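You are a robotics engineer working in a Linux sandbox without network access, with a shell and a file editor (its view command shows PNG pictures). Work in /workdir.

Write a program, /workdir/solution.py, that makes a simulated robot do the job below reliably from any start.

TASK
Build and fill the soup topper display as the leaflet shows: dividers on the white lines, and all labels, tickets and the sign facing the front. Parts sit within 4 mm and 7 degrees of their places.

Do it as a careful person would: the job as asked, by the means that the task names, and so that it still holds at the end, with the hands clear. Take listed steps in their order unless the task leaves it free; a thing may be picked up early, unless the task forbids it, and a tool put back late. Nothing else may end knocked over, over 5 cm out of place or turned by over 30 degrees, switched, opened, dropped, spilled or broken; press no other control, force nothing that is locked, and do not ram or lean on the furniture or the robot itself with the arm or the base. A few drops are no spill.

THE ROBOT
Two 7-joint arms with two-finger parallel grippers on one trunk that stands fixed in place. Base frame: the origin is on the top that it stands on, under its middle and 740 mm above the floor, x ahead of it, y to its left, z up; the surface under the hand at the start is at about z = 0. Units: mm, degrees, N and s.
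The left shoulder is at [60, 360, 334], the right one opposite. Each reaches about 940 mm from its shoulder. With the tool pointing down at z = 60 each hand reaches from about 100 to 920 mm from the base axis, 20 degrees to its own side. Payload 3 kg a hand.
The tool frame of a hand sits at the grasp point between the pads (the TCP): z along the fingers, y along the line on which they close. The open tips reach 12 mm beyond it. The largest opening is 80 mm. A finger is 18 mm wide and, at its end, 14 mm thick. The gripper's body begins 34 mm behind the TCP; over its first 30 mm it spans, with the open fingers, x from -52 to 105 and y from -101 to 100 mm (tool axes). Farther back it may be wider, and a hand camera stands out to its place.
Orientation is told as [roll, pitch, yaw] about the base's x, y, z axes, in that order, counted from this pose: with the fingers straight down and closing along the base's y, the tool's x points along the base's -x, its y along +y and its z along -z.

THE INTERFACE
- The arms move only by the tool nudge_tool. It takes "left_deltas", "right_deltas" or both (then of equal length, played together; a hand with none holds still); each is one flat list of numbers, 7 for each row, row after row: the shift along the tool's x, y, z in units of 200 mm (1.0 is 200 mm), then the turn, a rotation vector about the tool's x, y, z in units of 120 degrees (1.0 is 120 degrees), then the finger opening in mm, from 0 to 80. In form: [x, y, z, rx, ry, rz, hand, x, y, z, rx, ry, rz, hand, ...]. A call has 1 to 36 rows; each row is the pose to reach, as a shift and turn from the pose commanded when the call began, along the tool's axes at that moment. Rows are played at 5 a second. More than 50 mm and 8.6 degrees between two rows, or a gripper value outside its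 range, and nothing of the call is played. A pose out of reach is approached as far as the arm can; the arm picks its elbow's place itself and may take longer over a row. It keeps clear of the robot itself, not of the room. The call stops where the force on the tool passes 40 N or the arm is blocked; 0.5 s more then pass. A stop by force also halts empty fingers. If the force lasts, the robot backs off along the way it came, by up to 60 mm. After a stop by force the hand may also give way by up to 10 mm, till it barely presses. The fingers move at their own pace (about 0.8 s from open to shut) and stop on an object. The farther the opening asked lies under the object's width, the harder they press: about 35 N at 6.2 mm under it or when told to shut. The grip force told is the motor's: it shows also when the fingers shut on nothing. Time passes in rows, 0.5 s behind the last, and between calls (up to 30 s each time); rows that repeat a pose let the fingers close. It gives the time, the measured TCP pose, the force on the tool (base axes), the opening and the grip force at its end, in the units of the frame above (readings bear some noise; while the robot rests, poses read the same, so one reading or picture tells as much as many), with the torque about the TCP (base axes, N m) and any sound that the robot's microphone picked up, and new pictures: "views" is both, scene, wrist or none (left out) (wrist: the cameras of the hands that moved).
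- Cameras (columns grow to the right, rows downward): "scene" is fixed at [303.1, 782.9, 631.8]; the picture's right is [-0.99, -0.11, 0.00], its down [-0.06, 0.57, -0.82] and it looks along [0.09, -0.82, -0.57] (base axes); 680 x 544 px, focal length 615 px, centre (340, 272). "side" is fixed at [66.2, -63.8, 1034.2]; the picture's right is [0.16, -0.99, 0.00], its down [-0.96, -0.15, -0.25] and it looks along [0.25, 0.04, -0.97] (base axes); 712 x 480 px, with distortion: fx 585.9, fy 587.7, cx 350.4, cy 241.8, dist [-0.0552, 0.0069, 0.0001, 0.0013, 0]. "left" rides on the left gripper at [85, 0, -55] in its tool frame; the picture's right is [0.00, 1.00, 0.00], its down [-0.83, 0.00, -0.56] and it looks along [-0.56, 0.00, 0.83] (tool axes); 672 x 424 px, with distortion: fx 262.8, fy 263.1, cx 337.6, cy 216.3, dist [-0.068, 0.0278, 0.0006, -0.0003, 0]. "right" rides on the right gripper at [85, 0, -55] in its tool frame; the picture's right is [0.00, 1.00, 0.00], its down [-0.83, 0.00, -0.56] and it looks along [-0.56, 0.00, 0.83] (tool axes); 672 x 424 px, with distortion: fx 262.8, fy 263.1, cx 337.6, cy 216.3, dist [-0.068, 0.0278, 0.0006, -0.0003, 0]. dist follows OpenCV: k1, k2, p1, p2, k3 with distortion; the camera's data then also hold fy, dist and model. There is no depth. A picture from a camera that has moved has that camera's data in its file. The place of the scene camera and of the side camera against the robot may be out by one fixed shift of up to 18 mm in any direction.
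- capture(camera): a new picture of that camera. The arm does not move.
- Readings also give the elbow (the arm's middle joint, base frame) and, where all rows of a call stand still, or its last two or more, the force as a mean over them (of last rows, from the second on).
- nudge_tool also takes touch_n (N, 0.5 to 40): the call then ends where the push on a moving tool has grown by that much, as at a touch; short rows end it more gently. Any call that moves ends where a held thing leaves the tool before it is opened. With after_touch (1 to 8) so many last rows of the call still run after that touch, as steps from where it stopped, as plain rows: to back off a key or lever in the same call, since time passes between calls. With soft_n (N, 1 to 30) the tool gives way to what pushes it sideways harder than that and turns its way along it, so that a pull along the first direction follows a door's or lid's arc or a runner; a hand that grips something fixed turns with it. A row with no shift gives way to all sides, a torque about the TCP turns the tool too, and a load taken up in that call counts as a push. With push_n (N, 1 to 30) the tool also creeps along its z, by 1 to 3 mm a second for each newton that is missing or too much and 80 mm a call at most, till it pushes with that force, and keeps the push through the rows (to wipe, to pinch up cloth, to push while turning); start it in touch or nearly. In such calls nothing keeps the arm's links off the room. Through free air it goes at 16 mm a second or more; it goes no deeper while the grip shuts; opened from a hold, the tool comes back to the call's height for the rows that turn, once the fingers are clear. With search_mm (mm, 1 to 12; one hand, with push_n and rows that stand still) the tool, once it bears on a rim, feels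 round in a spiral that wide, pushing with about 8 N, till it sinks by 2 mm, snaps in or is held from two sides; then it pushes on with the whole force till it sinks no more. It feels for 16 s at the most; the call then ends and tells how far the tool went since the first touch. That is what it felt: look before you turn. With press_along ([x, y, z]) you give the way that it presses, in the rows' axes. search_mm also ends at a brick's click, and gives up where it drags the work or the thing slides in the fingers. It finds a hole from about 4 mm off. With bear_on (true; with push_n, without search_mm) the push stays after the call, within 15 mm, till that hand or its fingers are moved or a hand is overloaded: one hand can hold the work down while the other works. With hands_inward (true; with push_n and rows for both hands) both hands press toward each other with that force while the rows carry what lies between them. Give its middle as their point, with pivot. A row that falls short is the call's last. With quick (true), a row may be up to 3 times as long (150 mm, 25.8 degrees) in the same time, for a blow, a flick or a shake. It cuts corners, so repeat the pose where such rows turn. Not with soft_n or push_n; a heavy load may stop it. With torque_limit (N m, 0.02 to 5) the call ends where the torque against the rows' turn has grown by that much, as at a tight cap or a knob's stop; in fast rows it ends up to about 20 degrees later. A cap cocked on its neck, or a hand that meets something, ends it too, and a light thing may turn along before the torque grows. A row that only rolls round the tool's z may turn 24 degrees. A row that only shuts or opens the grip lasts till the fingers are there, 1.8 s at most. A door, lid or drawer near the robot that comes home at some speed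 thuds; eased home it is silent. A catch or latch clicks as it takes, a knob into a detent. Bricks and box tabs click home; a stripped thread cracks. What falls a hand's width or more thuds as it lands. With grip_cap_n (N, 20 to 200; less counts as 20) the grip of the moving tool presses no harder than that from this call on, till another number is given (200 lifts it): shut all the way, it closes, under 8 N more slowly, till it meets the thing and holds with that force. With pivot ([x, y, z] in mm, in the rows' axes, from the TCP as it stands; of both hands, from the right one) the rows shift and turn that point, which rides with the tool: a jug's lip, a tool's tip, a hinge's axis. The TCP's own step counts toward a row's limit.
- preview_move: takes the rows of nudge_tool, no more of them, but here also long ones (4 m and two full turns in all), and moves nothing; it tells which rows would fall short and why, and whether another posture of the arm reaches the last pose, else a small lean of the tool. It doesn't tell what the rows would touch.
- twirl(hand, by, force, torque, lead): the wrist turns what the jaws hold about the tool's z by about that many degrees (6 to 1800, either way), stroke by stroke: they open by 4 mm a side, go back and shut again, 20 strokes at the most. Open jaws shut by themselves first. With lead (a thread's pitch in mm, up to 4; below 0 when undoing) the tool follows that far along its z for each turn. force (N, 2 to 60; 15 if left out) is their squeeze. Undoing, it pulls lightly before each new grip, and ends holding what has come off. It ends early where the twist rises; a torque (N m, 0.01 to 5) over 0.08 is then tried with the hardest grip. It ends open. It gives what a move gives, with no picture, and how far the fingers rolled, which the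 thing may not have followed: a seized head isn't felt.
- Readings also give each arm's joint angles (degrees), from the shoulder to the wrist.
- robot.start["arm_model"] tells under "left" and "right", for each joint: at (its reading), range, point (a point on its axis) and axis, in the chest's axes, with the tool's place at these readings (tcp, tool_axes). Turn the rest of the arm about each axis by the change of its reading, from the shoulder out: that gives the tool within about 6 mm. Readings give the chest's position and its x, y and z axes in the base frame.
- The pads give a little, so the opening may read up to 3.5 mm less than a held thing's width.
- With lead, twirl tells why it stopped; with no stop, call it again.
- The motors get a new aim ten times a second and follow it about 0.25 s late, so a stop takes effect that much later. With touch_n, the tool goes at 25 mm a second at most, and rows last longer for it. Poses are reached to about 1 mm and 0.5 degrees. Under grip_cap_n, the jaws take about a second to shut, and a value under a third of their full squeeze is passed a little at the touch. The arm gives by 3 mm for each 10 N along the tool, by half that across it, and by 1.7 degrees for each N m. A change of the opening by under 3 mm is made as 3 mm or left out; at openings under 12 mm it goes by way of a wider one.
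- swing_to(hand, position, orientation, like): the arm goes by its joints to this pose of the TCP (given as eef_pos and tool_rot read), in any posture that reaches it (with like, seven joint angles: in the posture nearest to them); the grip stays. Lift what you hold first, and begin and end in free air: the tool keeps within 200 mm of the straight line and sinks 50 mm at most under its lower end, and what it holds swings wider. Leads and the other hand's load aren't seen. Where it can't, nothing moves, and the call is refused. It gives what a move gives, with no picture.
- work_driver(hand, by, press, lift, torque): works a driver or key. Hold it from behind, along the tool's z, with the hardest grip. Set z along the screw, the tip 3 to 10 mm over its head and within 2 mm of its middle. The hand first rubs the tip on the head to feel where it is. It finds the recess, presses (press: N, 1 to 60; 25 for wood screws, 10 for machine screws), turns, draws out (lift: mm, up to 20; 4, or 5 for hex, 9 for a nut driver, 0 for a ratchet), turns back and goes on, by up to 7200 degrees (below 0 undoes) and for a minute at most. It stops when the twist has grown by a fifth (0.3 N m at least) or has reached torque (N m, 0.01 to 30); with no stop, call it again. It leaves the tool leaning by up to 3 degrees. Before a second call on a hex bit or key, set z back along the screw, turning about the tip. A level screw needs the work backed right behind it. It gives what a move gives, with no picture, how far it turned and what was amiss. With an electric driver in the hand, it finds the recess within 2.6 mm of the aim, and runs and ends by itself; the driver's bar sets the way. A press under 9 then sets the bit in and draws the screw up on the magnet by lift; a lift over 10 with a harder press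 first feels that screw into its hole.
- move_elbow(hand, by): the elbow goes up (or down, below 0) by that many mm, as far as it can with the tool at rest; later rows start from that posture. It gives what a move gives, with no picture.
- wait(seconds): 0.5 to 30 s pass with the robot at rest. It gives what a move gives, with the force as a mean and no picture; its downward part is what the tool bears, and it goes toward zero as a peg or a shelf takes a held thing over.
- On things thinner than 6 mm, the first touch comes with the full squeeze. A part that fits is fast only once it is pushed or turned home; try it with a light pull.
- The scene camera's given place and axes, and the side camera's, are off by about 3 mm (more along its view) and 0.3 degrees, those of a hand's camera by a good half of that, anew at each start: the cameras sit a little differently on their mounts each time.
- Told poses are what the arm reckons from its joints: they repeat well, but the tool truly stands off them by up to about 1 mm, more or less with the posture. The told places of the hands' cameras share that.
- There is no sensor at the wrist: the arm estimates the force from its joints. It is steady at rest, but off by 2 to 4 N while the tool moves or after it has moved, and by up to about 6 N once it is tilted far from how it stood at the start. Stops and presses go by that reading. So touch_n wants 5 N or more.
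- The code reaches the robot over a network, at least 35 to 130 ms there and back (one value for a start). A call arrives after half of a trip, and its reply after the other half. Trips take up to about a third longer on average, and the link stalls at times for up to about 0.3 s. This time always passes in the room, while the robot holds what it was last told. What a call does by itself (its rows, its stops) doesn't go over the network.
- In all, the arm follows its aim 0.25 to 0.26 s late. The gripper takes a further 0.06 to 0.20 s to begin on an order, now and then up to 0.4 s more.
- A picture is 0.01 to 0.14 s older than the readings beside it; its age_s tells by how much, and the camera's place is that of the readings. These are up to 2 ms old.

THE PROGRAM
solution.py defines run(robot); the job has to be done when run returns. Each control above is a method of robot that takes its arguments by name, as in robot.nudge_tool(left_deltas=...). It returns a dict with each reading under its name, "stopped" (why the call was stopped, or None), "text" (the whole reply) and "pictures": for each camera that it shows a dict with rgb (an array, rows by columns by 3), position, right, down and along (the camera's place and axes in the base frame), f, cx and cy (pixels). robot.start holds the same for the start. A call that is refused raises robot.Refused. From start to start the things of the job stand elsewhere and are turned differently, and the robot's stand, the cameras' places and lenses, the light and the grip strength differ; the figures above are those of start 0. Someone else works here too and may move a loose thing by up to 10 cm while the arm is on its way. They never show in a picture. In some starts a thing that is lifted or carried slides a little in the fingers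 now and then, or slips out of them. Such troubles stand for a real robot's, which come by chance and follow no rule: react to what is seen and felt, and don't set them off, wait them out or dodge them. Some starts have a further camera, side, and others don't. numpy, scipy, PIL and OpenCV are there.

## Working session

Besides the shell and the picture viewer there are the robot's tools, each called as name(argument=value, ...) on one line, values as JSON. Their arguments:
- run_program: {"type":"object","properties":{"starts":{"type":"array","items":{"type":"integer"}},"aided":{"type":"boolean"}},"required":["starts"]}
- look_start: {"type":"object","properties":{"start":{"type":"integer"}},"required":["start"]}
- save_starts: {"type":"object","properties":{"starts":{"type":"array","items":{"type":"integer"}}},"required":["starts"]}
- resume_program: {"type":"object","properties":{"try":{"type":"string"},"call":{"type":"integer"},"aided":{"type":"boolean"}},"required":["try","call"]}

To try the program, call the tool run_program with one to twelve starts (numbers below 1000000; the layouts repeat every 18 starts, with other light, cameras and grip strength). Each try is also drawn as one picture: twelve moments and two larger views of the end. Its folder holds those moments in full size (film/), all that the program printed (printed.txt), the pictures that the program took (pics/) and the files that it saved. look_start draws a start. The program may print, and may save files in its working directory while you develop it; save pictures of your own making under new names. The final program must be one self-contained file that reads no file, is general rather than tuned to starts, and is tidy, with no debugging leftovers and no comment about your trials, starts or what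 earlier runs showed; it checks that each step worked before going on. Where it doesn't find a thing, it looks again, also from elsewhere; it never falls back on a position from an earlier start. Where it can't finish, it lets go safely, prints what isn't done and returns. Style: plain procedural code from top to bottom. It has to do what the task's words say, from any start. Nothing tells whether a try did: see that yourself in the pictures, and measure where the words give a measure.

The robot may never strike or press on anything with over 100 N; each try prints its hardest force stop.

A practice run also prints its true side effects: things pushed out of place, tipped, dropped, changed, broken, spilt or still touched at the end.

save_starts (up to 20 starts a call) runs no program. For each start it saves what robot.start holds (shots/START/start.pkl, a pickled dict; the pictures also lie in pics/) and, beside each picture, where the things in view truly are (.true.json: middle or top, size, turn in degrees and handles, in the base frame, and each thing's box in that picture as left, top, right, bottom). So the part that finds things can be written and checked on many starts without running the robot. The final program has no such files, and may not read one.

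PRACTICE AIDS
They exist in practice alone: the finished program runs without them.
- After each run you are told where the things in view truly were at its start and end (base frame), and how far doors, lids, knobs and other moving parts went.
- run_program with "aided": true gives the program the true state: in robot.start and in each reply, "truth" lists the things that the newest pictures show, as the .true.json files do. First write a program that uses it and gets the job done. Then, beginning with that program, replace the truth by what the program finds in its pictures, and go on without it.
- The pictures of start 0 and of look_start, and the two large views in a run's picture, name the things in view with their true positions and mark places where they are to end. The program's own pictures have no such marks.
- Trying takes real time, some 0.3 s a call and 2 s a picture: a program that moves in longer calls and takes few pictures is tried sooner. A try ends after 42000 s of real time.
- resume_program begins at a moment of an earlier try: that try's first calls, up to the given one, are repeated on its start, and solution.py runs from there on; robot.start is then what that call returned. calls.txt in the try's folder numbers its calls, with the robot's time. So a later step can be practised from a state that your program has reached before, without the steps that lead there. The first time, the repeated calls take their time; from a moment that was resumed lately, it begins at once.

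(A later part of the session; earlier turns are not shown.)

View /workdir/view/scene0.png

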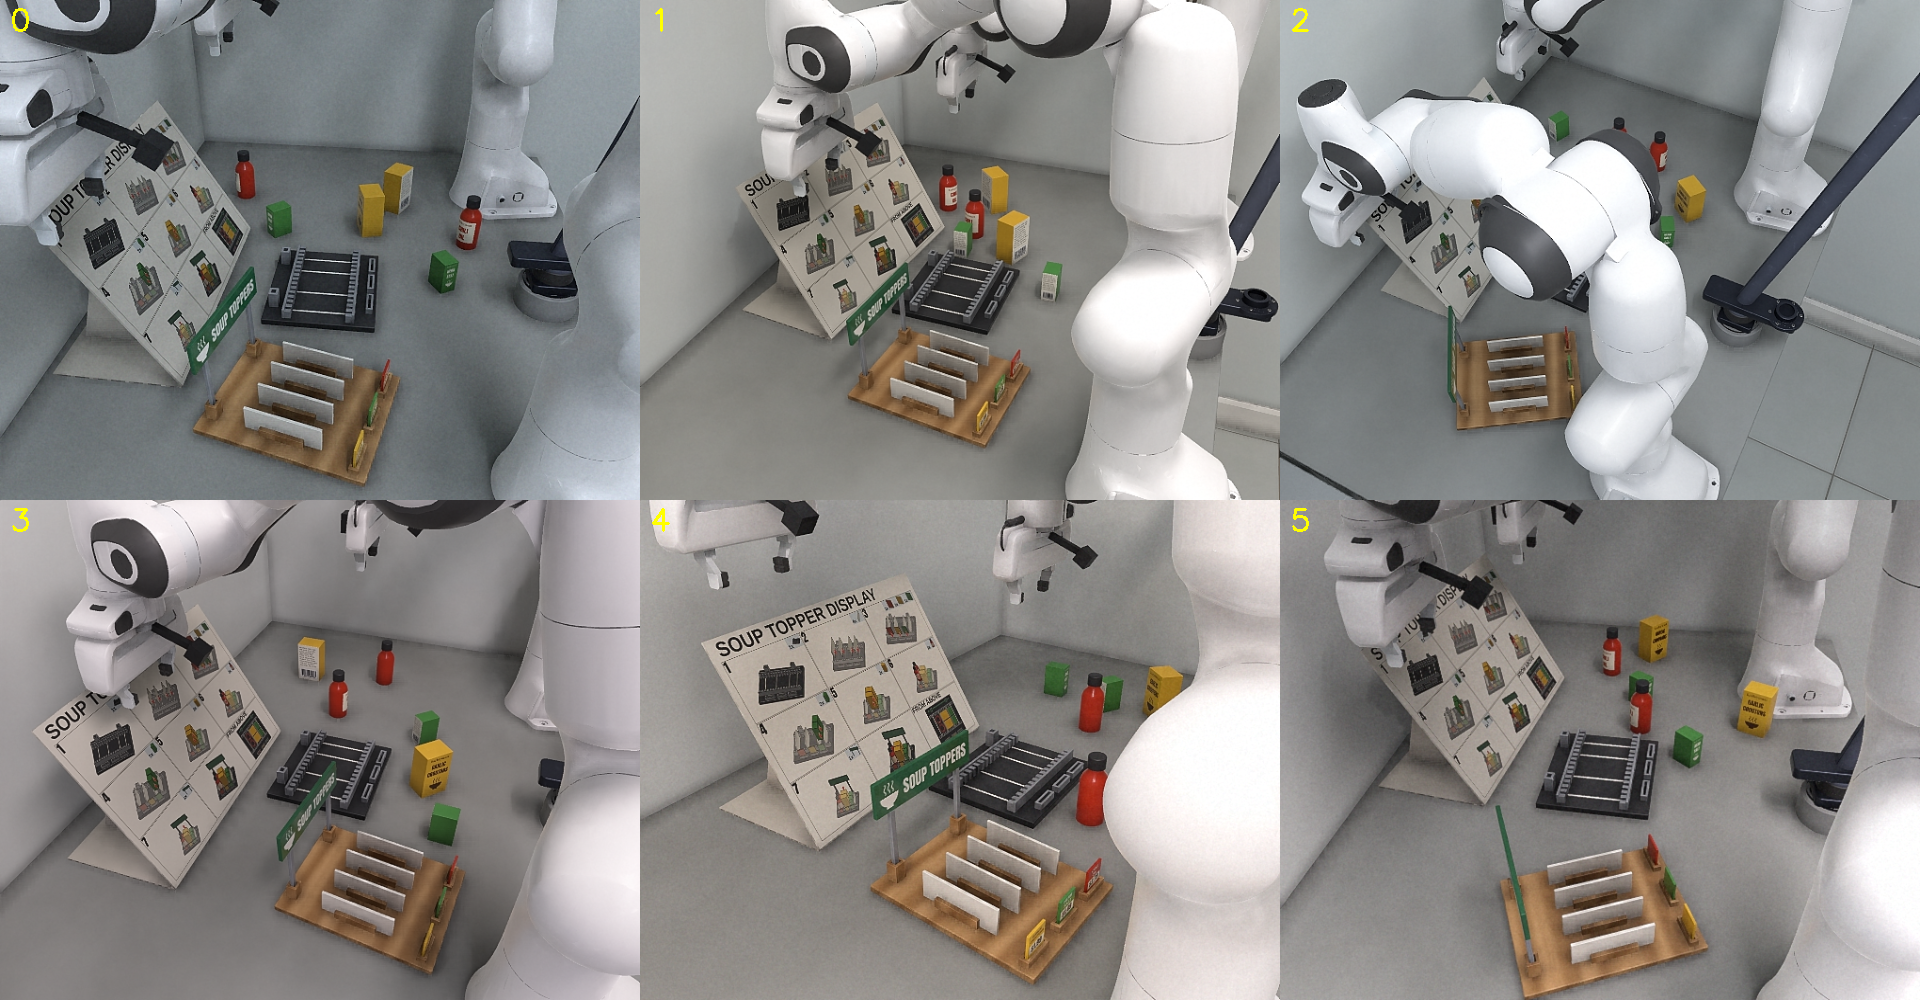

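View /workdir/view/scene1.png

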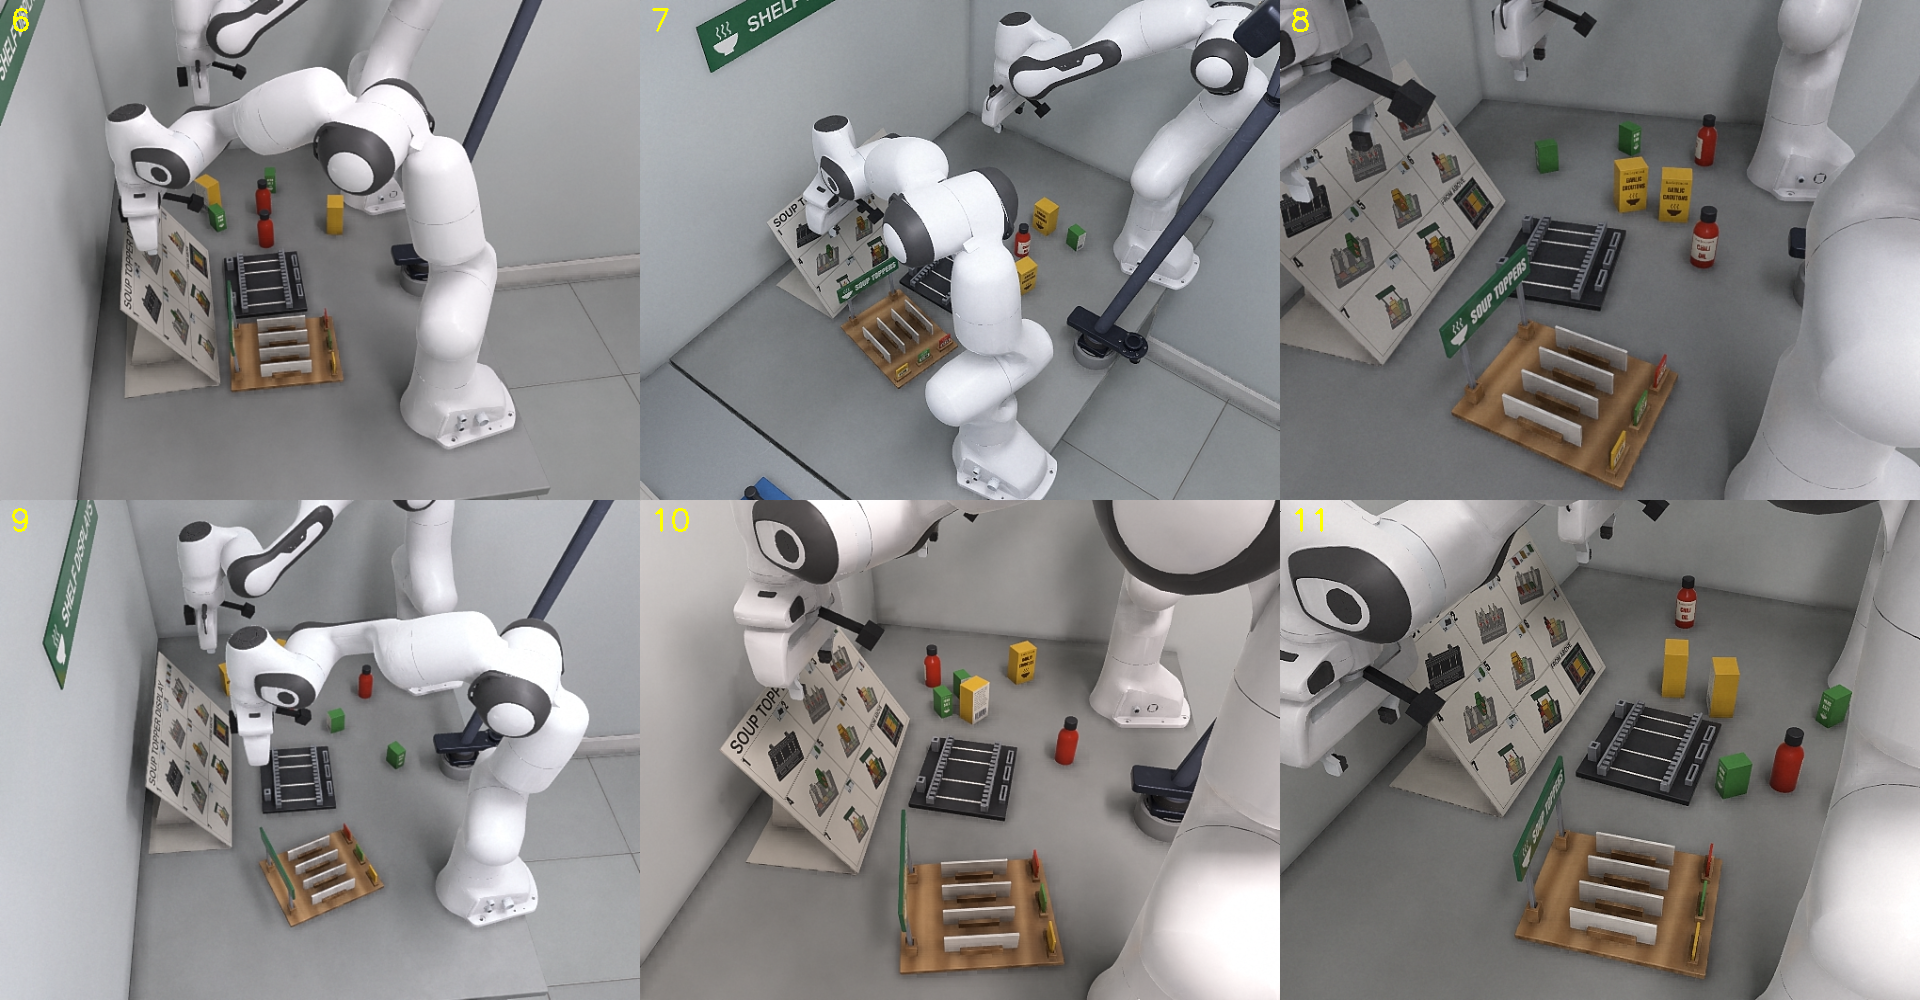

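View /workdir/view/scene2.png

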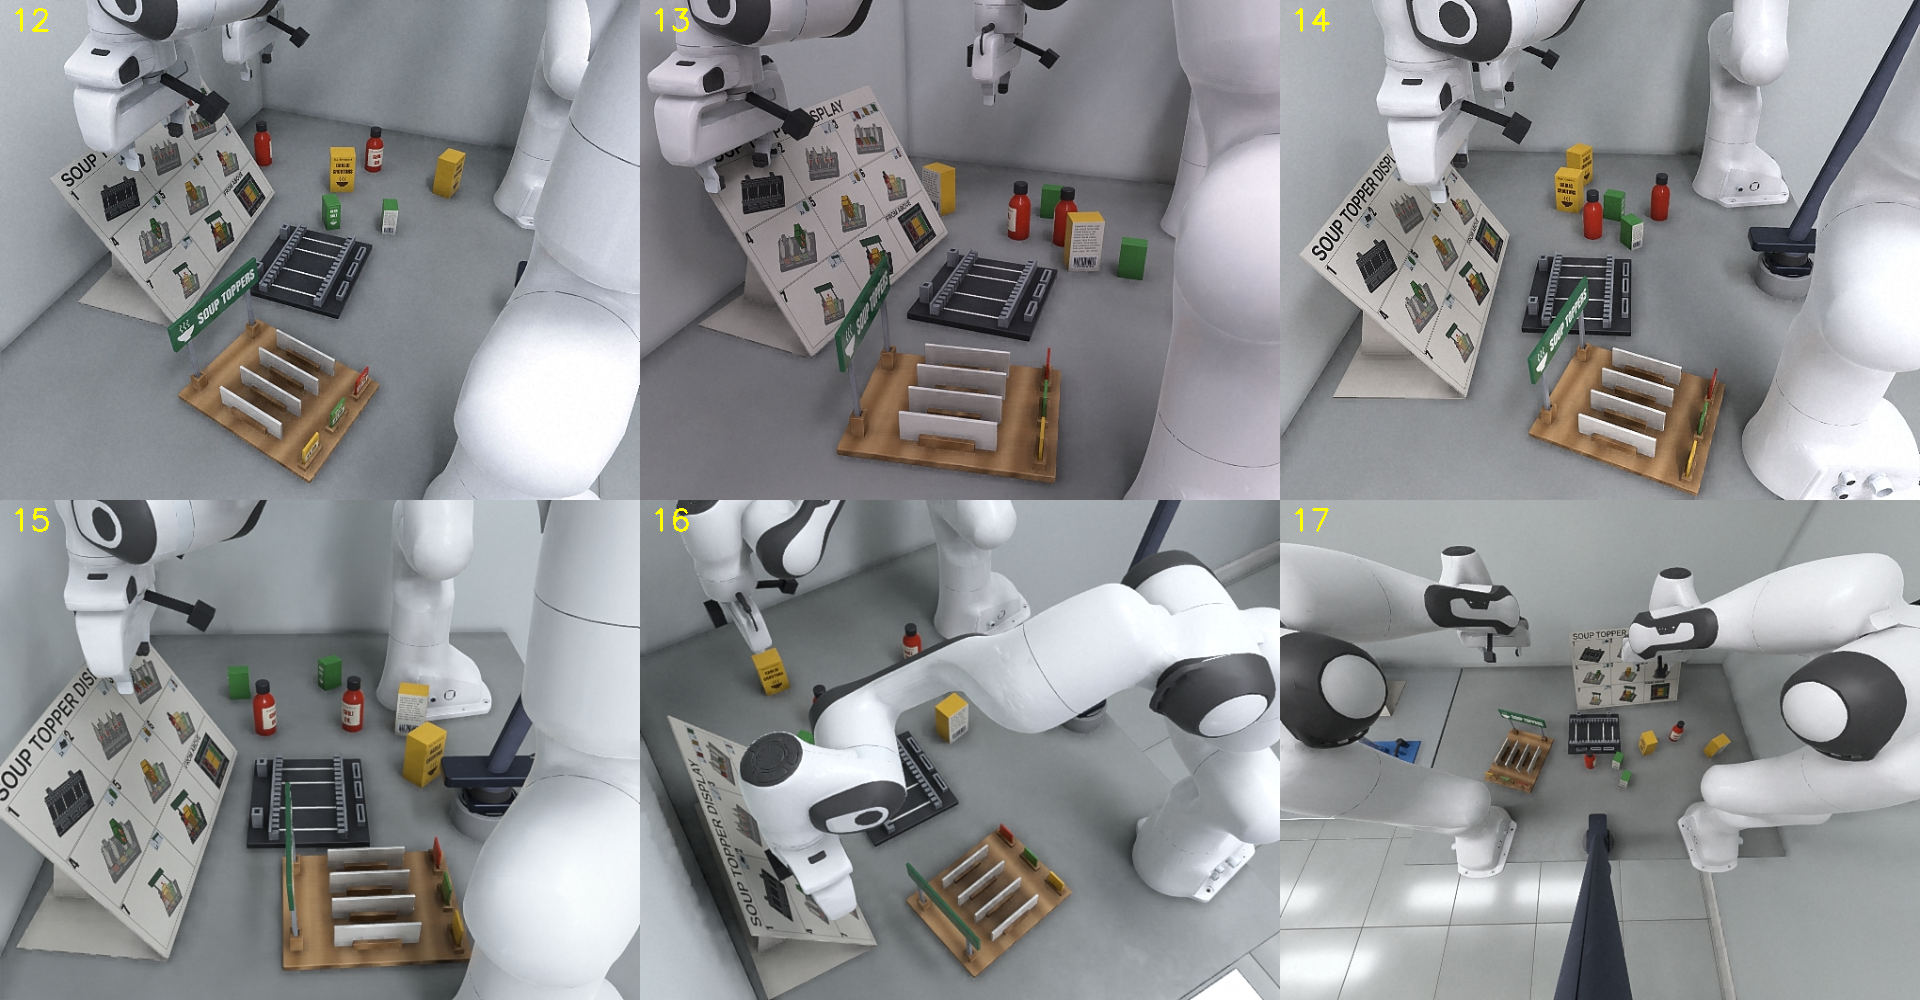

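```bash
cd /workdir; cat > solution.py <<'E'
import numpy as np, pickle, os
from scipy.spatial.transform import Rotation as Rot
R0=np.diag([-1.,1,-1])
def rpy(r,p,y): return Rot.from_euler('xyz',[r,p,y],degrees=True).as_matrix()@R0
S={}
def pose(h):
    r=S['last']; return np.array(r[h+'_eef_pos']), rpy(*r[h+'_tool_rot'])
def move(robot,h,p,R,g=80,**kw):
    p0,Rr=pose(h)
    d=Rr.T@(np.array(p)-p0); w=Rot.from_matrix(Rr.T@R).as_rotvec(degrees=True)
    n=int(max(1,np.ceil(np.linalg.norm(d)/35),np.ceil(np.linalg.norm(w)/7)))
    rows=[]
    for i in list(range(1,n+1))+[n]:
        rows+=list(d*i/n/200)+list(w*i/n/120)+[g]
    r=robot.nudge_tool(**{h+'_deltas':[float(v) for v in rows]},**kw); S['last']=r
    print(h,np.round(p),r[h+'_eef_pos'],r[h+'_tool_rot'],r['stopped'],r['time_s'])
    return r
def run(robot):
    S['last']=robot.start
    print(os.getcwd(), os.listdir('.'), [m for m in dir(robot) if not m.startswith('_')])
    print(robot.start.get('truth'))
    # leaflet
    r=move(robot,'left',[400,250,340],rpy(0,0,0))
    print(r['text'])
    move(robot,'left',[420,150,300],rpy(0,-20,0),views='wrist')
    move(robot,'left',[540,170,250],rpy(0,-20,0),views='wrist')
    move(robot,'left',[540,40,250],rpy(0,-20,0),views='wrist')
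    move(robot,'left',[540,-70,250],rpy(0,-20,0),views='wrist')
    move(robot,'left',[500,-90,160],rpy(0,-20,0),views='wrist')
    move(robot,'left',[500,40,160],rpy(0,-20,0),views='wrist')
    move(robot,'left',[480,40,200],rpy(0,-20,0),views='wrist')
    move(robot,'left',[480,170,200],rpy(0,-20,0),views='wrist')
    move(robot,'left',[400,0,200],rpy(0,0,0),views='wrist')
    move(robot,'left',[400,0,100],rpy(0,0,0),views='wrist')
    move(robot,'left',[420,0,100],rpy(0,30,0),views='wrist')
    move(robot,'left',[340,0,70],rpy(0,0,0),views='wrist')
    move(robot,'left',[340,0,200],rpy(0,0,0))
    move(robot,'left',[340,260,200],rpy(0,0,0),views='wrist')
    move(robot,'left',[300,270,110],rpy(0,0,0),views='wrist')
    r=move(robot,'left',[230,280,90],rpy(0,0,0),views='wrist')
    print(r['text'])
    print(r.get('truth'))
    print(robot.preview_move(left_deltas=[-4,0,0,0,0,0,80]))
E
```

```text
(no output)
```

run_program(starts=[0], aided=true)

```text
start 0: the program ran to its end; ended at 29 s after 18 calls; force stops 0; side effects: none; picture: runs/002_start0/film.png
truly, at the start (base frame, mm): lane divider middle [386.0, 326.0, 29.0], turned -103.0 degrees; lane divider middle [376.0, 285.0, 29.0], turned -103.0 degrees; lane divider middle [366.0, 245.0, 29.0], turned -103.0 degrees; lane divider middle [356.0, 204.0, 29.0], turned -103.0 degrees; header sign middle [469.0, 242.0, 83.0], turned -103.0 degrees; herb salt carton middle [168.0, -29.0, 31.0], turned -150.0 degrees; herb salt carton middle [475.0, -167.0, 31.0], turned 131.0 degrees; green price ticket middle [276.0, 288.0, 30.0], turned -103.0 degrees; crouton carton middle [248.0, -295.0, 46.0], turned 62.0 degrees; crouton carton middle [300.0, -197.0, 46.0], turned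 105.0 degrees; yellow price ticket middle [290.0, 349.0, 30.0], turned -103.0 degrees; chili oil bottle middle [573.0, -309.0, 53.0], turned 93.0 degrees; chili oil bottle middle [113.0, -164.0, 53.0], turned 137.0 degrees; red price ticket middle [261.0, 227.0, 30.0], turned -103.0 degrees; leaflet middle [632.0, 41.0, 133.0], turned -91.0 degrees; parts block middle [371.0, 265.0, 18.0], turned -103.0 degrees
truly, at the end (base frame, mm): lane divider middle [386.0, 326.0, 29.0], turned -103.0 degrees; lane divider middle [376.0, 285.0, 29.0], turned -103.0 degrees; lane divider middle [366.0, 245.0, 29.0], turned -103.0 degrees; lane divider middle [356.0, 204.0, 29.0], turned -103.0 degrees; header sign middle [469.0, 242.0, 83.0], turned -103.0 degrees; herb salt carton middle [168.0, -29.0, 31.0], turned -150.0 degrees; herb salt carton middle [475.0, -167.0, 31.0], turned 131.0 degrees; green price ticket middle [276.0, 288.0, 30.0], turned -103.0 degrees; crouton carton middle [248.0, -295.0, 46.0], turned 62.0 degrees; crouton carton middle [300.0, -197.0, 46.0], turned 105.0 degrees; yellow price ticket middle [290.0, 349.0, 30.0], turned -103.0 degrees; chili oil bottle middle [573.0, -309.0, 53.0], turned 93.0 degrees; chili oil bottle middle [113.0, -164.0, 53.0], turned 137.0 degrees; red price ticket middle [261.0, 227.0, 30.0], turned -103.0 degrees; parts block middle [371.0, 265.0, 18.0], turned -103.0 degrees; display base middle [368.0, 8.0, 20.0], turned -90.0 degrees
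reaches the last pose from here)", 'left hand would fall short': "row 1 (row 1: the arm would meet the robot's body; short by 770.0 mm and 0.0 degrees; no clear posture reaches the last pose from here)", 'truth': [{'name': 'lane divider', 'centre': [386.0, 326.0, 29.0], 'size': [4.0, 104.0, 38.0], 'yaw': -103.0, 'tilt': 0, 'foot_top_z': [10.0, 48.0]}, {'name': 'lane divider', 'centre': [376.0, 285.0, 29.0], 'size': [4.0, 104.0, 38.0], 'yaw': -103.0, 'tilt': 0, 'foot_top_z': [10.0, 48.0]}, {'name': 'lane divider', 'centre': [366.0, 245.0, 29.0], 'size': [4.0, 104.0, 38.0], 'yaw': -103.0, 'tilt': 0, 'foot_top_z': [10.0, 48.0]}, {'name': 'lane divider', 'centre': [356.0, 204.0, 29.0], 'size': [4.0, 104.0, 38.0], 'yaw': -103.0, 'tilt': 0, 'foot_top_z': [10.0, 48.0]}, {'name': 'header sign', 'centre': [469.0, 242.0, 83.0], 'size': [170.0, 6.0, 146.0], 'yaw': -103.0, 'tilt': 2, 'foot_top_z': [10.0, 156.0]}, {'name': 'herb salt carton', 'centre': [168.0, -29.0, 31.0], 'size': [28.0, 40.0, 62.0], 'yaw': -150.0, 'tilt': 0, 'foot_top_z': [0.0, 62.0]}, {'name': 'herb salt carton', 'centre': [475.0, -167.0, 31.0], 'size': [28.0, 40.0, 62.0], 'yaw': 131.0, 'tilt': 0, 'foot_top_z': [0.0, 62.0]}, {'name': 'green price ticket', 'centre': [276.0, 288.0, 30.0], 'size': [32.0, 3.0, 40.0], 'yaw': -103.0, 'tilt': 0, 'foot_top_z': [10.0, 50.0]}, {'name': 'crouton carton', 'centre': [248.0, -295.0, 46.0], 'size': [52.0, 40.0, 92.0], 'yaw': 62.0, 'tilt': 0, 'foot_top_z': [0.0, 92.0]}, {'name': 'crouton carton', 'centre': [300.0, -197.0, 46.0], 'size': [52.0, 40.0, 92.0], 'yaw': 105.0, 'tilt': 0, 'foot_top_z': [0.0, 92.0]}, {'name': 'yellow price ticket', 'centre': [290.0, 349.0, 30.0], 'size': [32.0, 3.0, 40.0], 'yaw': -103.0, 'tilt': 0, 'foot_top_z': [10.0, 50.0]}, {'name': 'chili oil bottle',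 'centre': [573.0, -309.0, 53.0], 'size': [40.0, 40.0, 106.0], 'yaw': 93.0, 'tilt': 0, 'foot_top_z': [0.0, 106.0]}, {'name': 'chili oil bottle', 'centre': [113.0, -164.0, 53.0], 'size': [40.0, 40.0, 106.0], 'yaw': 137.0, 'tilt': 0, 'foot_top_z': [0.0, 106.0]}, {'name': 'red price ticket', 'centre': [261.0, 227.0, 30.0], 'size': [32.0, 3.0, 40.0], 'yaw': -103.0, 'tilt': 0, 'foot_top_z': [10.0, 50.0]}, {'name': 'parts block', 'centre': [371.0, 265.0, 18.0], 'size': [180.0, 230.0, 36.0], 'yaw': -103.0, 'tilt': 0, 'foot_top_z': [0.0, 36.0]}, {'name': 'display base', 'centre': [368.0, 8.0, 20.0], 'size': [200.0, 180.0, 40.0], 'yaw': -90.0, 'tilt': 0, 'foot_top_z': [0.0, 40.0]}], 'pictures': {}}
```

```bash
cd /workdir; ls -R runs/002_start0 | head -80; cut -c1-600 runs/002_start0/printed.txt; cat runs/002_start0/calls.txt | cut -c1-200
```

```text
runs/002_start0:
calls.txt
film
film.png
pics
printed.txt
solution.py

runs/002_start0/film:
00_0s.png
01_5s.png
02_5s.png
03_12s.png
04_12s.png
05_18s.png
06_18s.png
07_23s.png
08_23s.png
09_29s.png
10_29s.png
11_29s.png

runs/002_start0/pics:
000_left.json
000_left.png
000_right.json
000_right.png
000_scene.json
000_scene.png
000_side.json
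000_side.png
002_left.json
002_left.png
003_left.json
003_left.png
005_left.json
005_left.png
006_left.json
006_left.png
007_left.json
007_left.png
008_left.json
008_left.png
010_left.json
010_left.png
011_left.json
011_left.png
012_left.json
012_left.png
013_left.json
013_left.png
015_left.json
015_left.png
016_left.json
016_left.png
019_left.json
019_left.png
020_left.json
020_left.png
021_left.json
021_left.png
/workdir/runs/002_start0 ['.link', 'solution.py', 'printed.txt', 'pics'] ['Refused', 'start']
[{'name': 'lane divider', 'centre': [386.0, 326.0, 29.0], 'size': [4.0, 104.0, 38.0], 'yaw': -103.0, 'tilt': 0, 'foot_top_z': [10.0, 48.0]}, {'name': 'lane divider', 'centre': [376.0, 285.0, 29.0], 'size': [4.0, 104.0, 38.0], 'yaw': -103.0, 'tilt': 0, 'foot_top_z': [10.0, 48.0]}, {'name': 'lane divider', 'centre': [366.0, 245.0, 29.0], 'size': [4.0, 104.0, 38.0], 'yaw': -103.0, 'tilt': 0, 'foot_top_z': [10.0, 48.0]}, {'name': 'lane divider', 'centre': [356.0, 204.0, 29.0], 'size': [4.0, 104.0, 38.0], 'yaw': -103.0, 'tilt': 0, 'foot_top_z': [10.0, 48.0]}, {'name': 'header sign', 'centre': [469.
left [400 250 340] [399.6, 250.5, 339.5] [0.0, -0.1, 0.0] None 2.0
time_s: 2.0
left_eef_pos: [399.6, 250.5, 339.5]
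left_tool_rot: [0.0, -0.1, 0.0]
left_ft_force: [-2.3, 0.8, -1.4]
left_ft_torque: [-0.15, -0.27, 0.11]
left_grip_width: 79.9
left_grasp_force: 0.0
left_joint angles: [9.2, -35.1, 8.0, 150.8, 5.0, 64.1, 13.5]
left_elbow: [-54.9, 367.0, 639.2]
right_eef_pos: [593.2, -299.1, 337.0]
right_tool_rot: [0.0, 0.0, 0.0]
right_ft_force: [0.0, -0.1, -0.4]
right_ft_torque: [-0.01, -0.09, -0.07]
right_grip_width: 79.9
right_grasp_force: 0.0
right_joint angles: [3.7, -2.0, 2.8, 120.2, 0.1, 61.8, 6.4]
right_elbow: [131.2, -351.2, 653.0]
left joints allow a turn about the tool's z of: [280.0, -140.0]
chest position: [-0.1, 0.1, 334.0]
chest axes: [[1.0, 0.0001, 0.0], [-0.0001, 1.0, 0.0], [0.0, 0.0, 1.0]]
left [420 150 300] [419.5, 149.3, 300.8] [0.1, -20.0, -0.1] None 3.6
left [540 170 250] [540.7, 170.2, 249.5] [0.1, -20.0, -0.1] None 5.3
left [540  40 250] [539.8, 40.1, 250.6] [-0.2, -20.0, 0.2] None 6.9
left [540 -70 250] [540.3, -70.2, 249.4] [-0.2, -20.0, 0.2] None 8.6
left [500 -90 160] [499.7, -89.1, 160.0] [0.2, -20.1, -0.4] None 10.0
left [500  40 160] [499.8, 40.4, 160.2] [0.1, -19.7, 0.1] None 11.6
left [480  40 200] [479.3, 39.3, 199.7] [0.0, -20.3, 0.1] None 12.9
left [480 170 200] [480.3, 170.2, 200.7] [0.0, -19.9, 0.0] None 14.5
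left [400   0 200] [399.7, -0.5, 200.2] [0.0, 0.1, 0.0] None 16.6
left [400   0 100] [399.9, 0.7, 99.7] [0.0, 0.1, 0.0] None 18.0
left [420   0 100] [420.5, -0.3, 100.1] [-0.3, 29.8, -0.3] None 19.8
left [340   0  70] [339.3, -0.6, 70.5] [0.3, 0.0, 0.0] None 21.7
left [340   0 200] [340.4, 1.4, 199.6] [-0.2, 0.2, -0.1] None 23.3
left [340 260 200] [339.4, 259.3, 200.6] [-0.1, -0.1, 0.1] None 25.7
left [300 270 110] [302.5, 270.0, 114.3] [0.1, -0.1, 0.2] None 27.8
left [230 280  90] [302.4, 269.5, 114.6] [0.0, 0.0, 0.2] None 28.6
time_s: 28.6
left_eef_pos: [302.4, 269.5, 114.6]
left_tool_rot: [0.0, 0.0, 0.2]
left_ft_force: [-1.6, 1.2, -0.2]
left_ft_torque: [-0.11, -0.25, -0.03]
left_grip_width: 79.9
left_grasp_force: 0.1
left_joint angles: [-35.9, -75.1, 89.4, 173.8, 87.7, 75.2, -29.3]
left_elbow: [-138.8, 114.2, 415.8]
left hand out of reach, approached as far as the arm can: row 1 (row 1: joint 4 at its end (1 is at the shoulder); short by 26.0 mm and 0.0 degrees)
right_eef_pos: [593.2, -299.0, 337.0]
right_tool_rot: [0.0, 0.0, 0.0]
right_ft_force: [-0.5, 0.2, -0.2]
right_ft_torque: [-0.25, -0.06, -0.05]
right_grip_width: 79.9
right_grasp_force: 0.1
right_joint angles: [3.7, -2.1, 2.8, 120.3, 0.1, 61.8, 6.4]
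right_elbow: [131.2, -351.2, 653.0]
left joints allow a turn about the tool's z of: [180.0, -30.0]
chest position: [-0.0, 0.1, 334.0]
chest axes: [[1.0, 0.0, 0.0], [0.0, 1.0, 0.0], [0.0, 0.0, 1.0]]
[{'name': 'lane divider', 'centre': [386.0, 326.0, 29.0], 'size': [4.0, 104.0, 38.0], 'yaw': -103.0, 'tilt': 0, 'foot_top_z': [10.0, 48.0]}, {'name': 'lane divider', 'centre': [376.0, 285.0, 29.0], 'size': [4.0, 104.0, 38.0], 'yaw': -103.0, 'tilt': 0, 'foot_top_z': [10.0, 48.0]}, {'name': 'lane divider', 'centre': [366.0, 245.0, 29.0], 'size': [4.0, 104.0, 38.0], 'yaw': -103.0, 'tilt': 0, 'foot_top_z': [10.0, 48.0]}, {'name': 'lane divider', 'centre': [356.0, 204.0, 29.0], 'size': [4.0, 104.0, 38.0], 'yaw': -103.0, 'tilt': 0, 'foot_top_z': [10.0, 48.0]}, {'name': 'header sign', 'centre': [469.
{'stopped': None, 'text': "left hand would fall short: row 1 (row 1: the arm would meet the robot's body; short by 770.0 mm and 0.0 degrees; no clear posture reaches the last pose from here)", 'left hand would fall short': "row 1 (row 1: the arm would meet the robot's body; short by 770.0 mm and 0.0 degrees; no clear posture reaches the last pose from here)", 'truth': [{'name': 'lane divider', 'centre': [386.0, 326.0, 29.0], 'size': [4.0, 104.0, 38.0], 'yaw': -103.0, 'tilt': 0, 'foot_top_z': [10.0, 48.0]}, {'name': 'lane divider', 'centre': [376.0, 285.0, 29.0], 'size': [4.0, 104.0, 38.0], 'ya
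1 2.0 s nudge_tool
2 3.6 s nudge_tool
3 5.3 s nudge_tool
4 6.9 s nudge_tool
5 8.6 s nudge_tool
6 10.0 s nudge_tool
7 11.6 s nudge_tool
8 12.9 s nudge_tool
9 14.5 s nudge_tool
10 16.6 s nudge_tool
11 18.0 s nudge_tool
12 19.8 s nudge_tool
13 21.7 s nudge_tool
14 23.3 s nudge_tool
15 25.7 s nudge_tool
16 27.8 s nudge_tool
17 28.6 s nudge_tool
18 28.8 s preview_move
```

View /workdir/runs/002_start0/film.png

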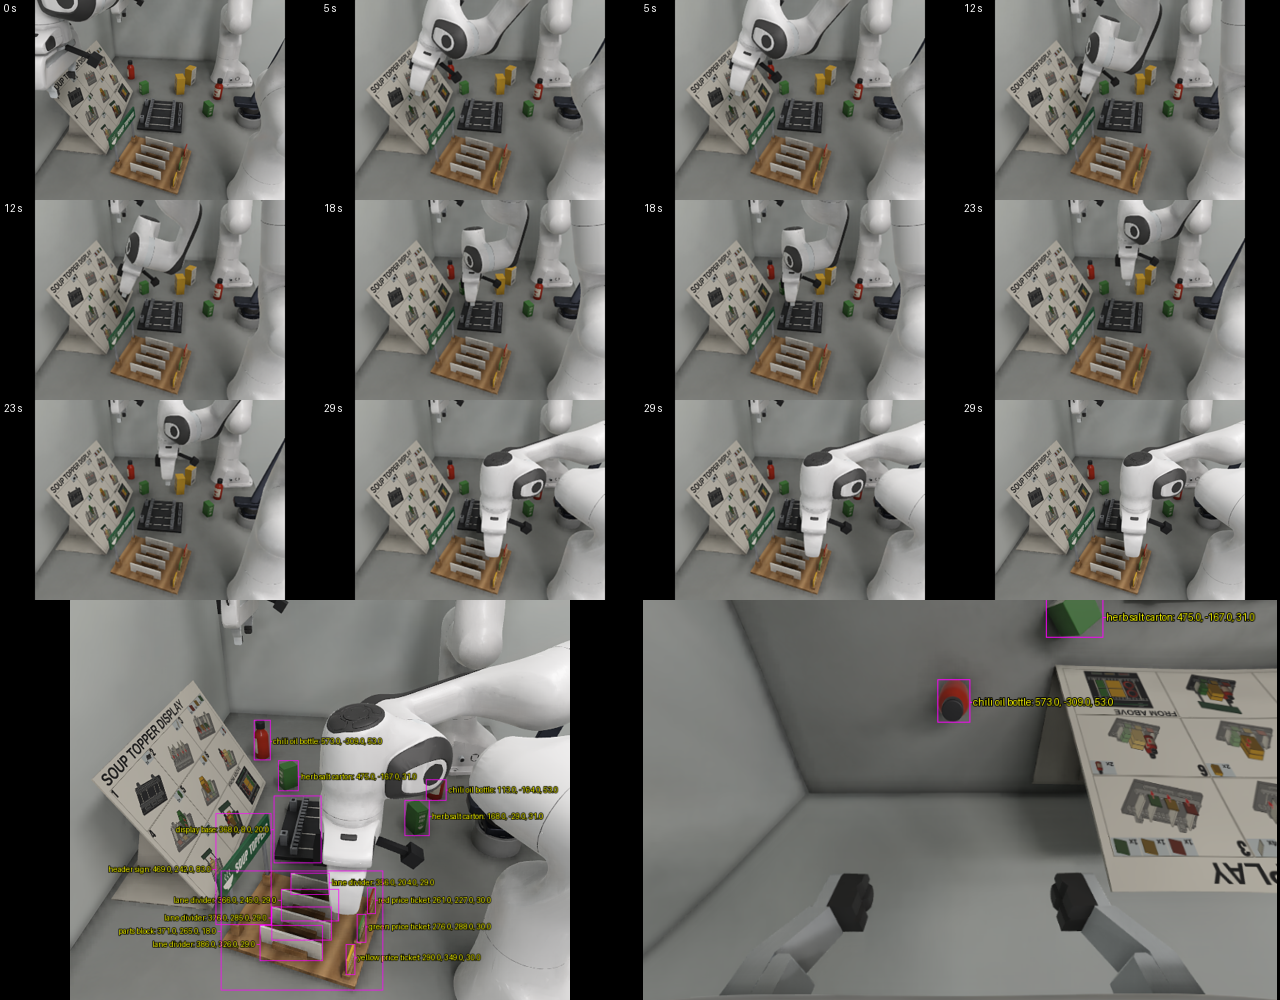

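```bash
cd /workdir; cat > dev/tile.py <<'E'
import sys, cv2, numpy as np
# usage: tile.py out cols scale rot files...
out,cols,sc,rot=sys.argv[1],int(sys.argv[2]),float(sys.argv[3]),int(sys.argv[4])
ims=[]
for f in sys.argv[5:]:
    im=cv2.imread(f)
    if rot: im=im[::-1,::-1].copy()
    im=cv2.resize(im,None,fx=sc,fy=sc,interpolation=cv2.INTER_CUBIC if sc>1 else cv2.INTER_AREA)
    cv2.putText(im,'/'.join(f.split('/')[-3::2]),(5,15),0,0.5,(0,255,255),1); ims.append(im)
H=max(i.shape[0] for i in ims);W=max(i.shape[1] for i in ims)
rows=(len(ims)+cols-1)//cols
o=np.zeros((rows*H,cols*W,3),np.uint8)
for k,i in enumerate(ims): o[k//cols*H:k//cols*H+i.shape[0],k%cols*W:k%cols*W+i.shape[1]]=i
cv2.imwrite('/workdir/view/'+out+'.png',o)
E
P=runs/002_start0/pics; python3 dev/tile.py a 2 1.4 1 $P/003_left.png $P/005_left.png $P/006_left.png $P/007_left.png;  python3 dev/tile.py b 2 1.4 1 $P/008_left.png $P/011_left.png $P/013_left.png $P/015_left.png; python3 dev/tile.py c 2 1.4 1 $P/016_left.png $P/019_left.png $P/020_left.png $P/012_left.png
```

```text
(no output)
```

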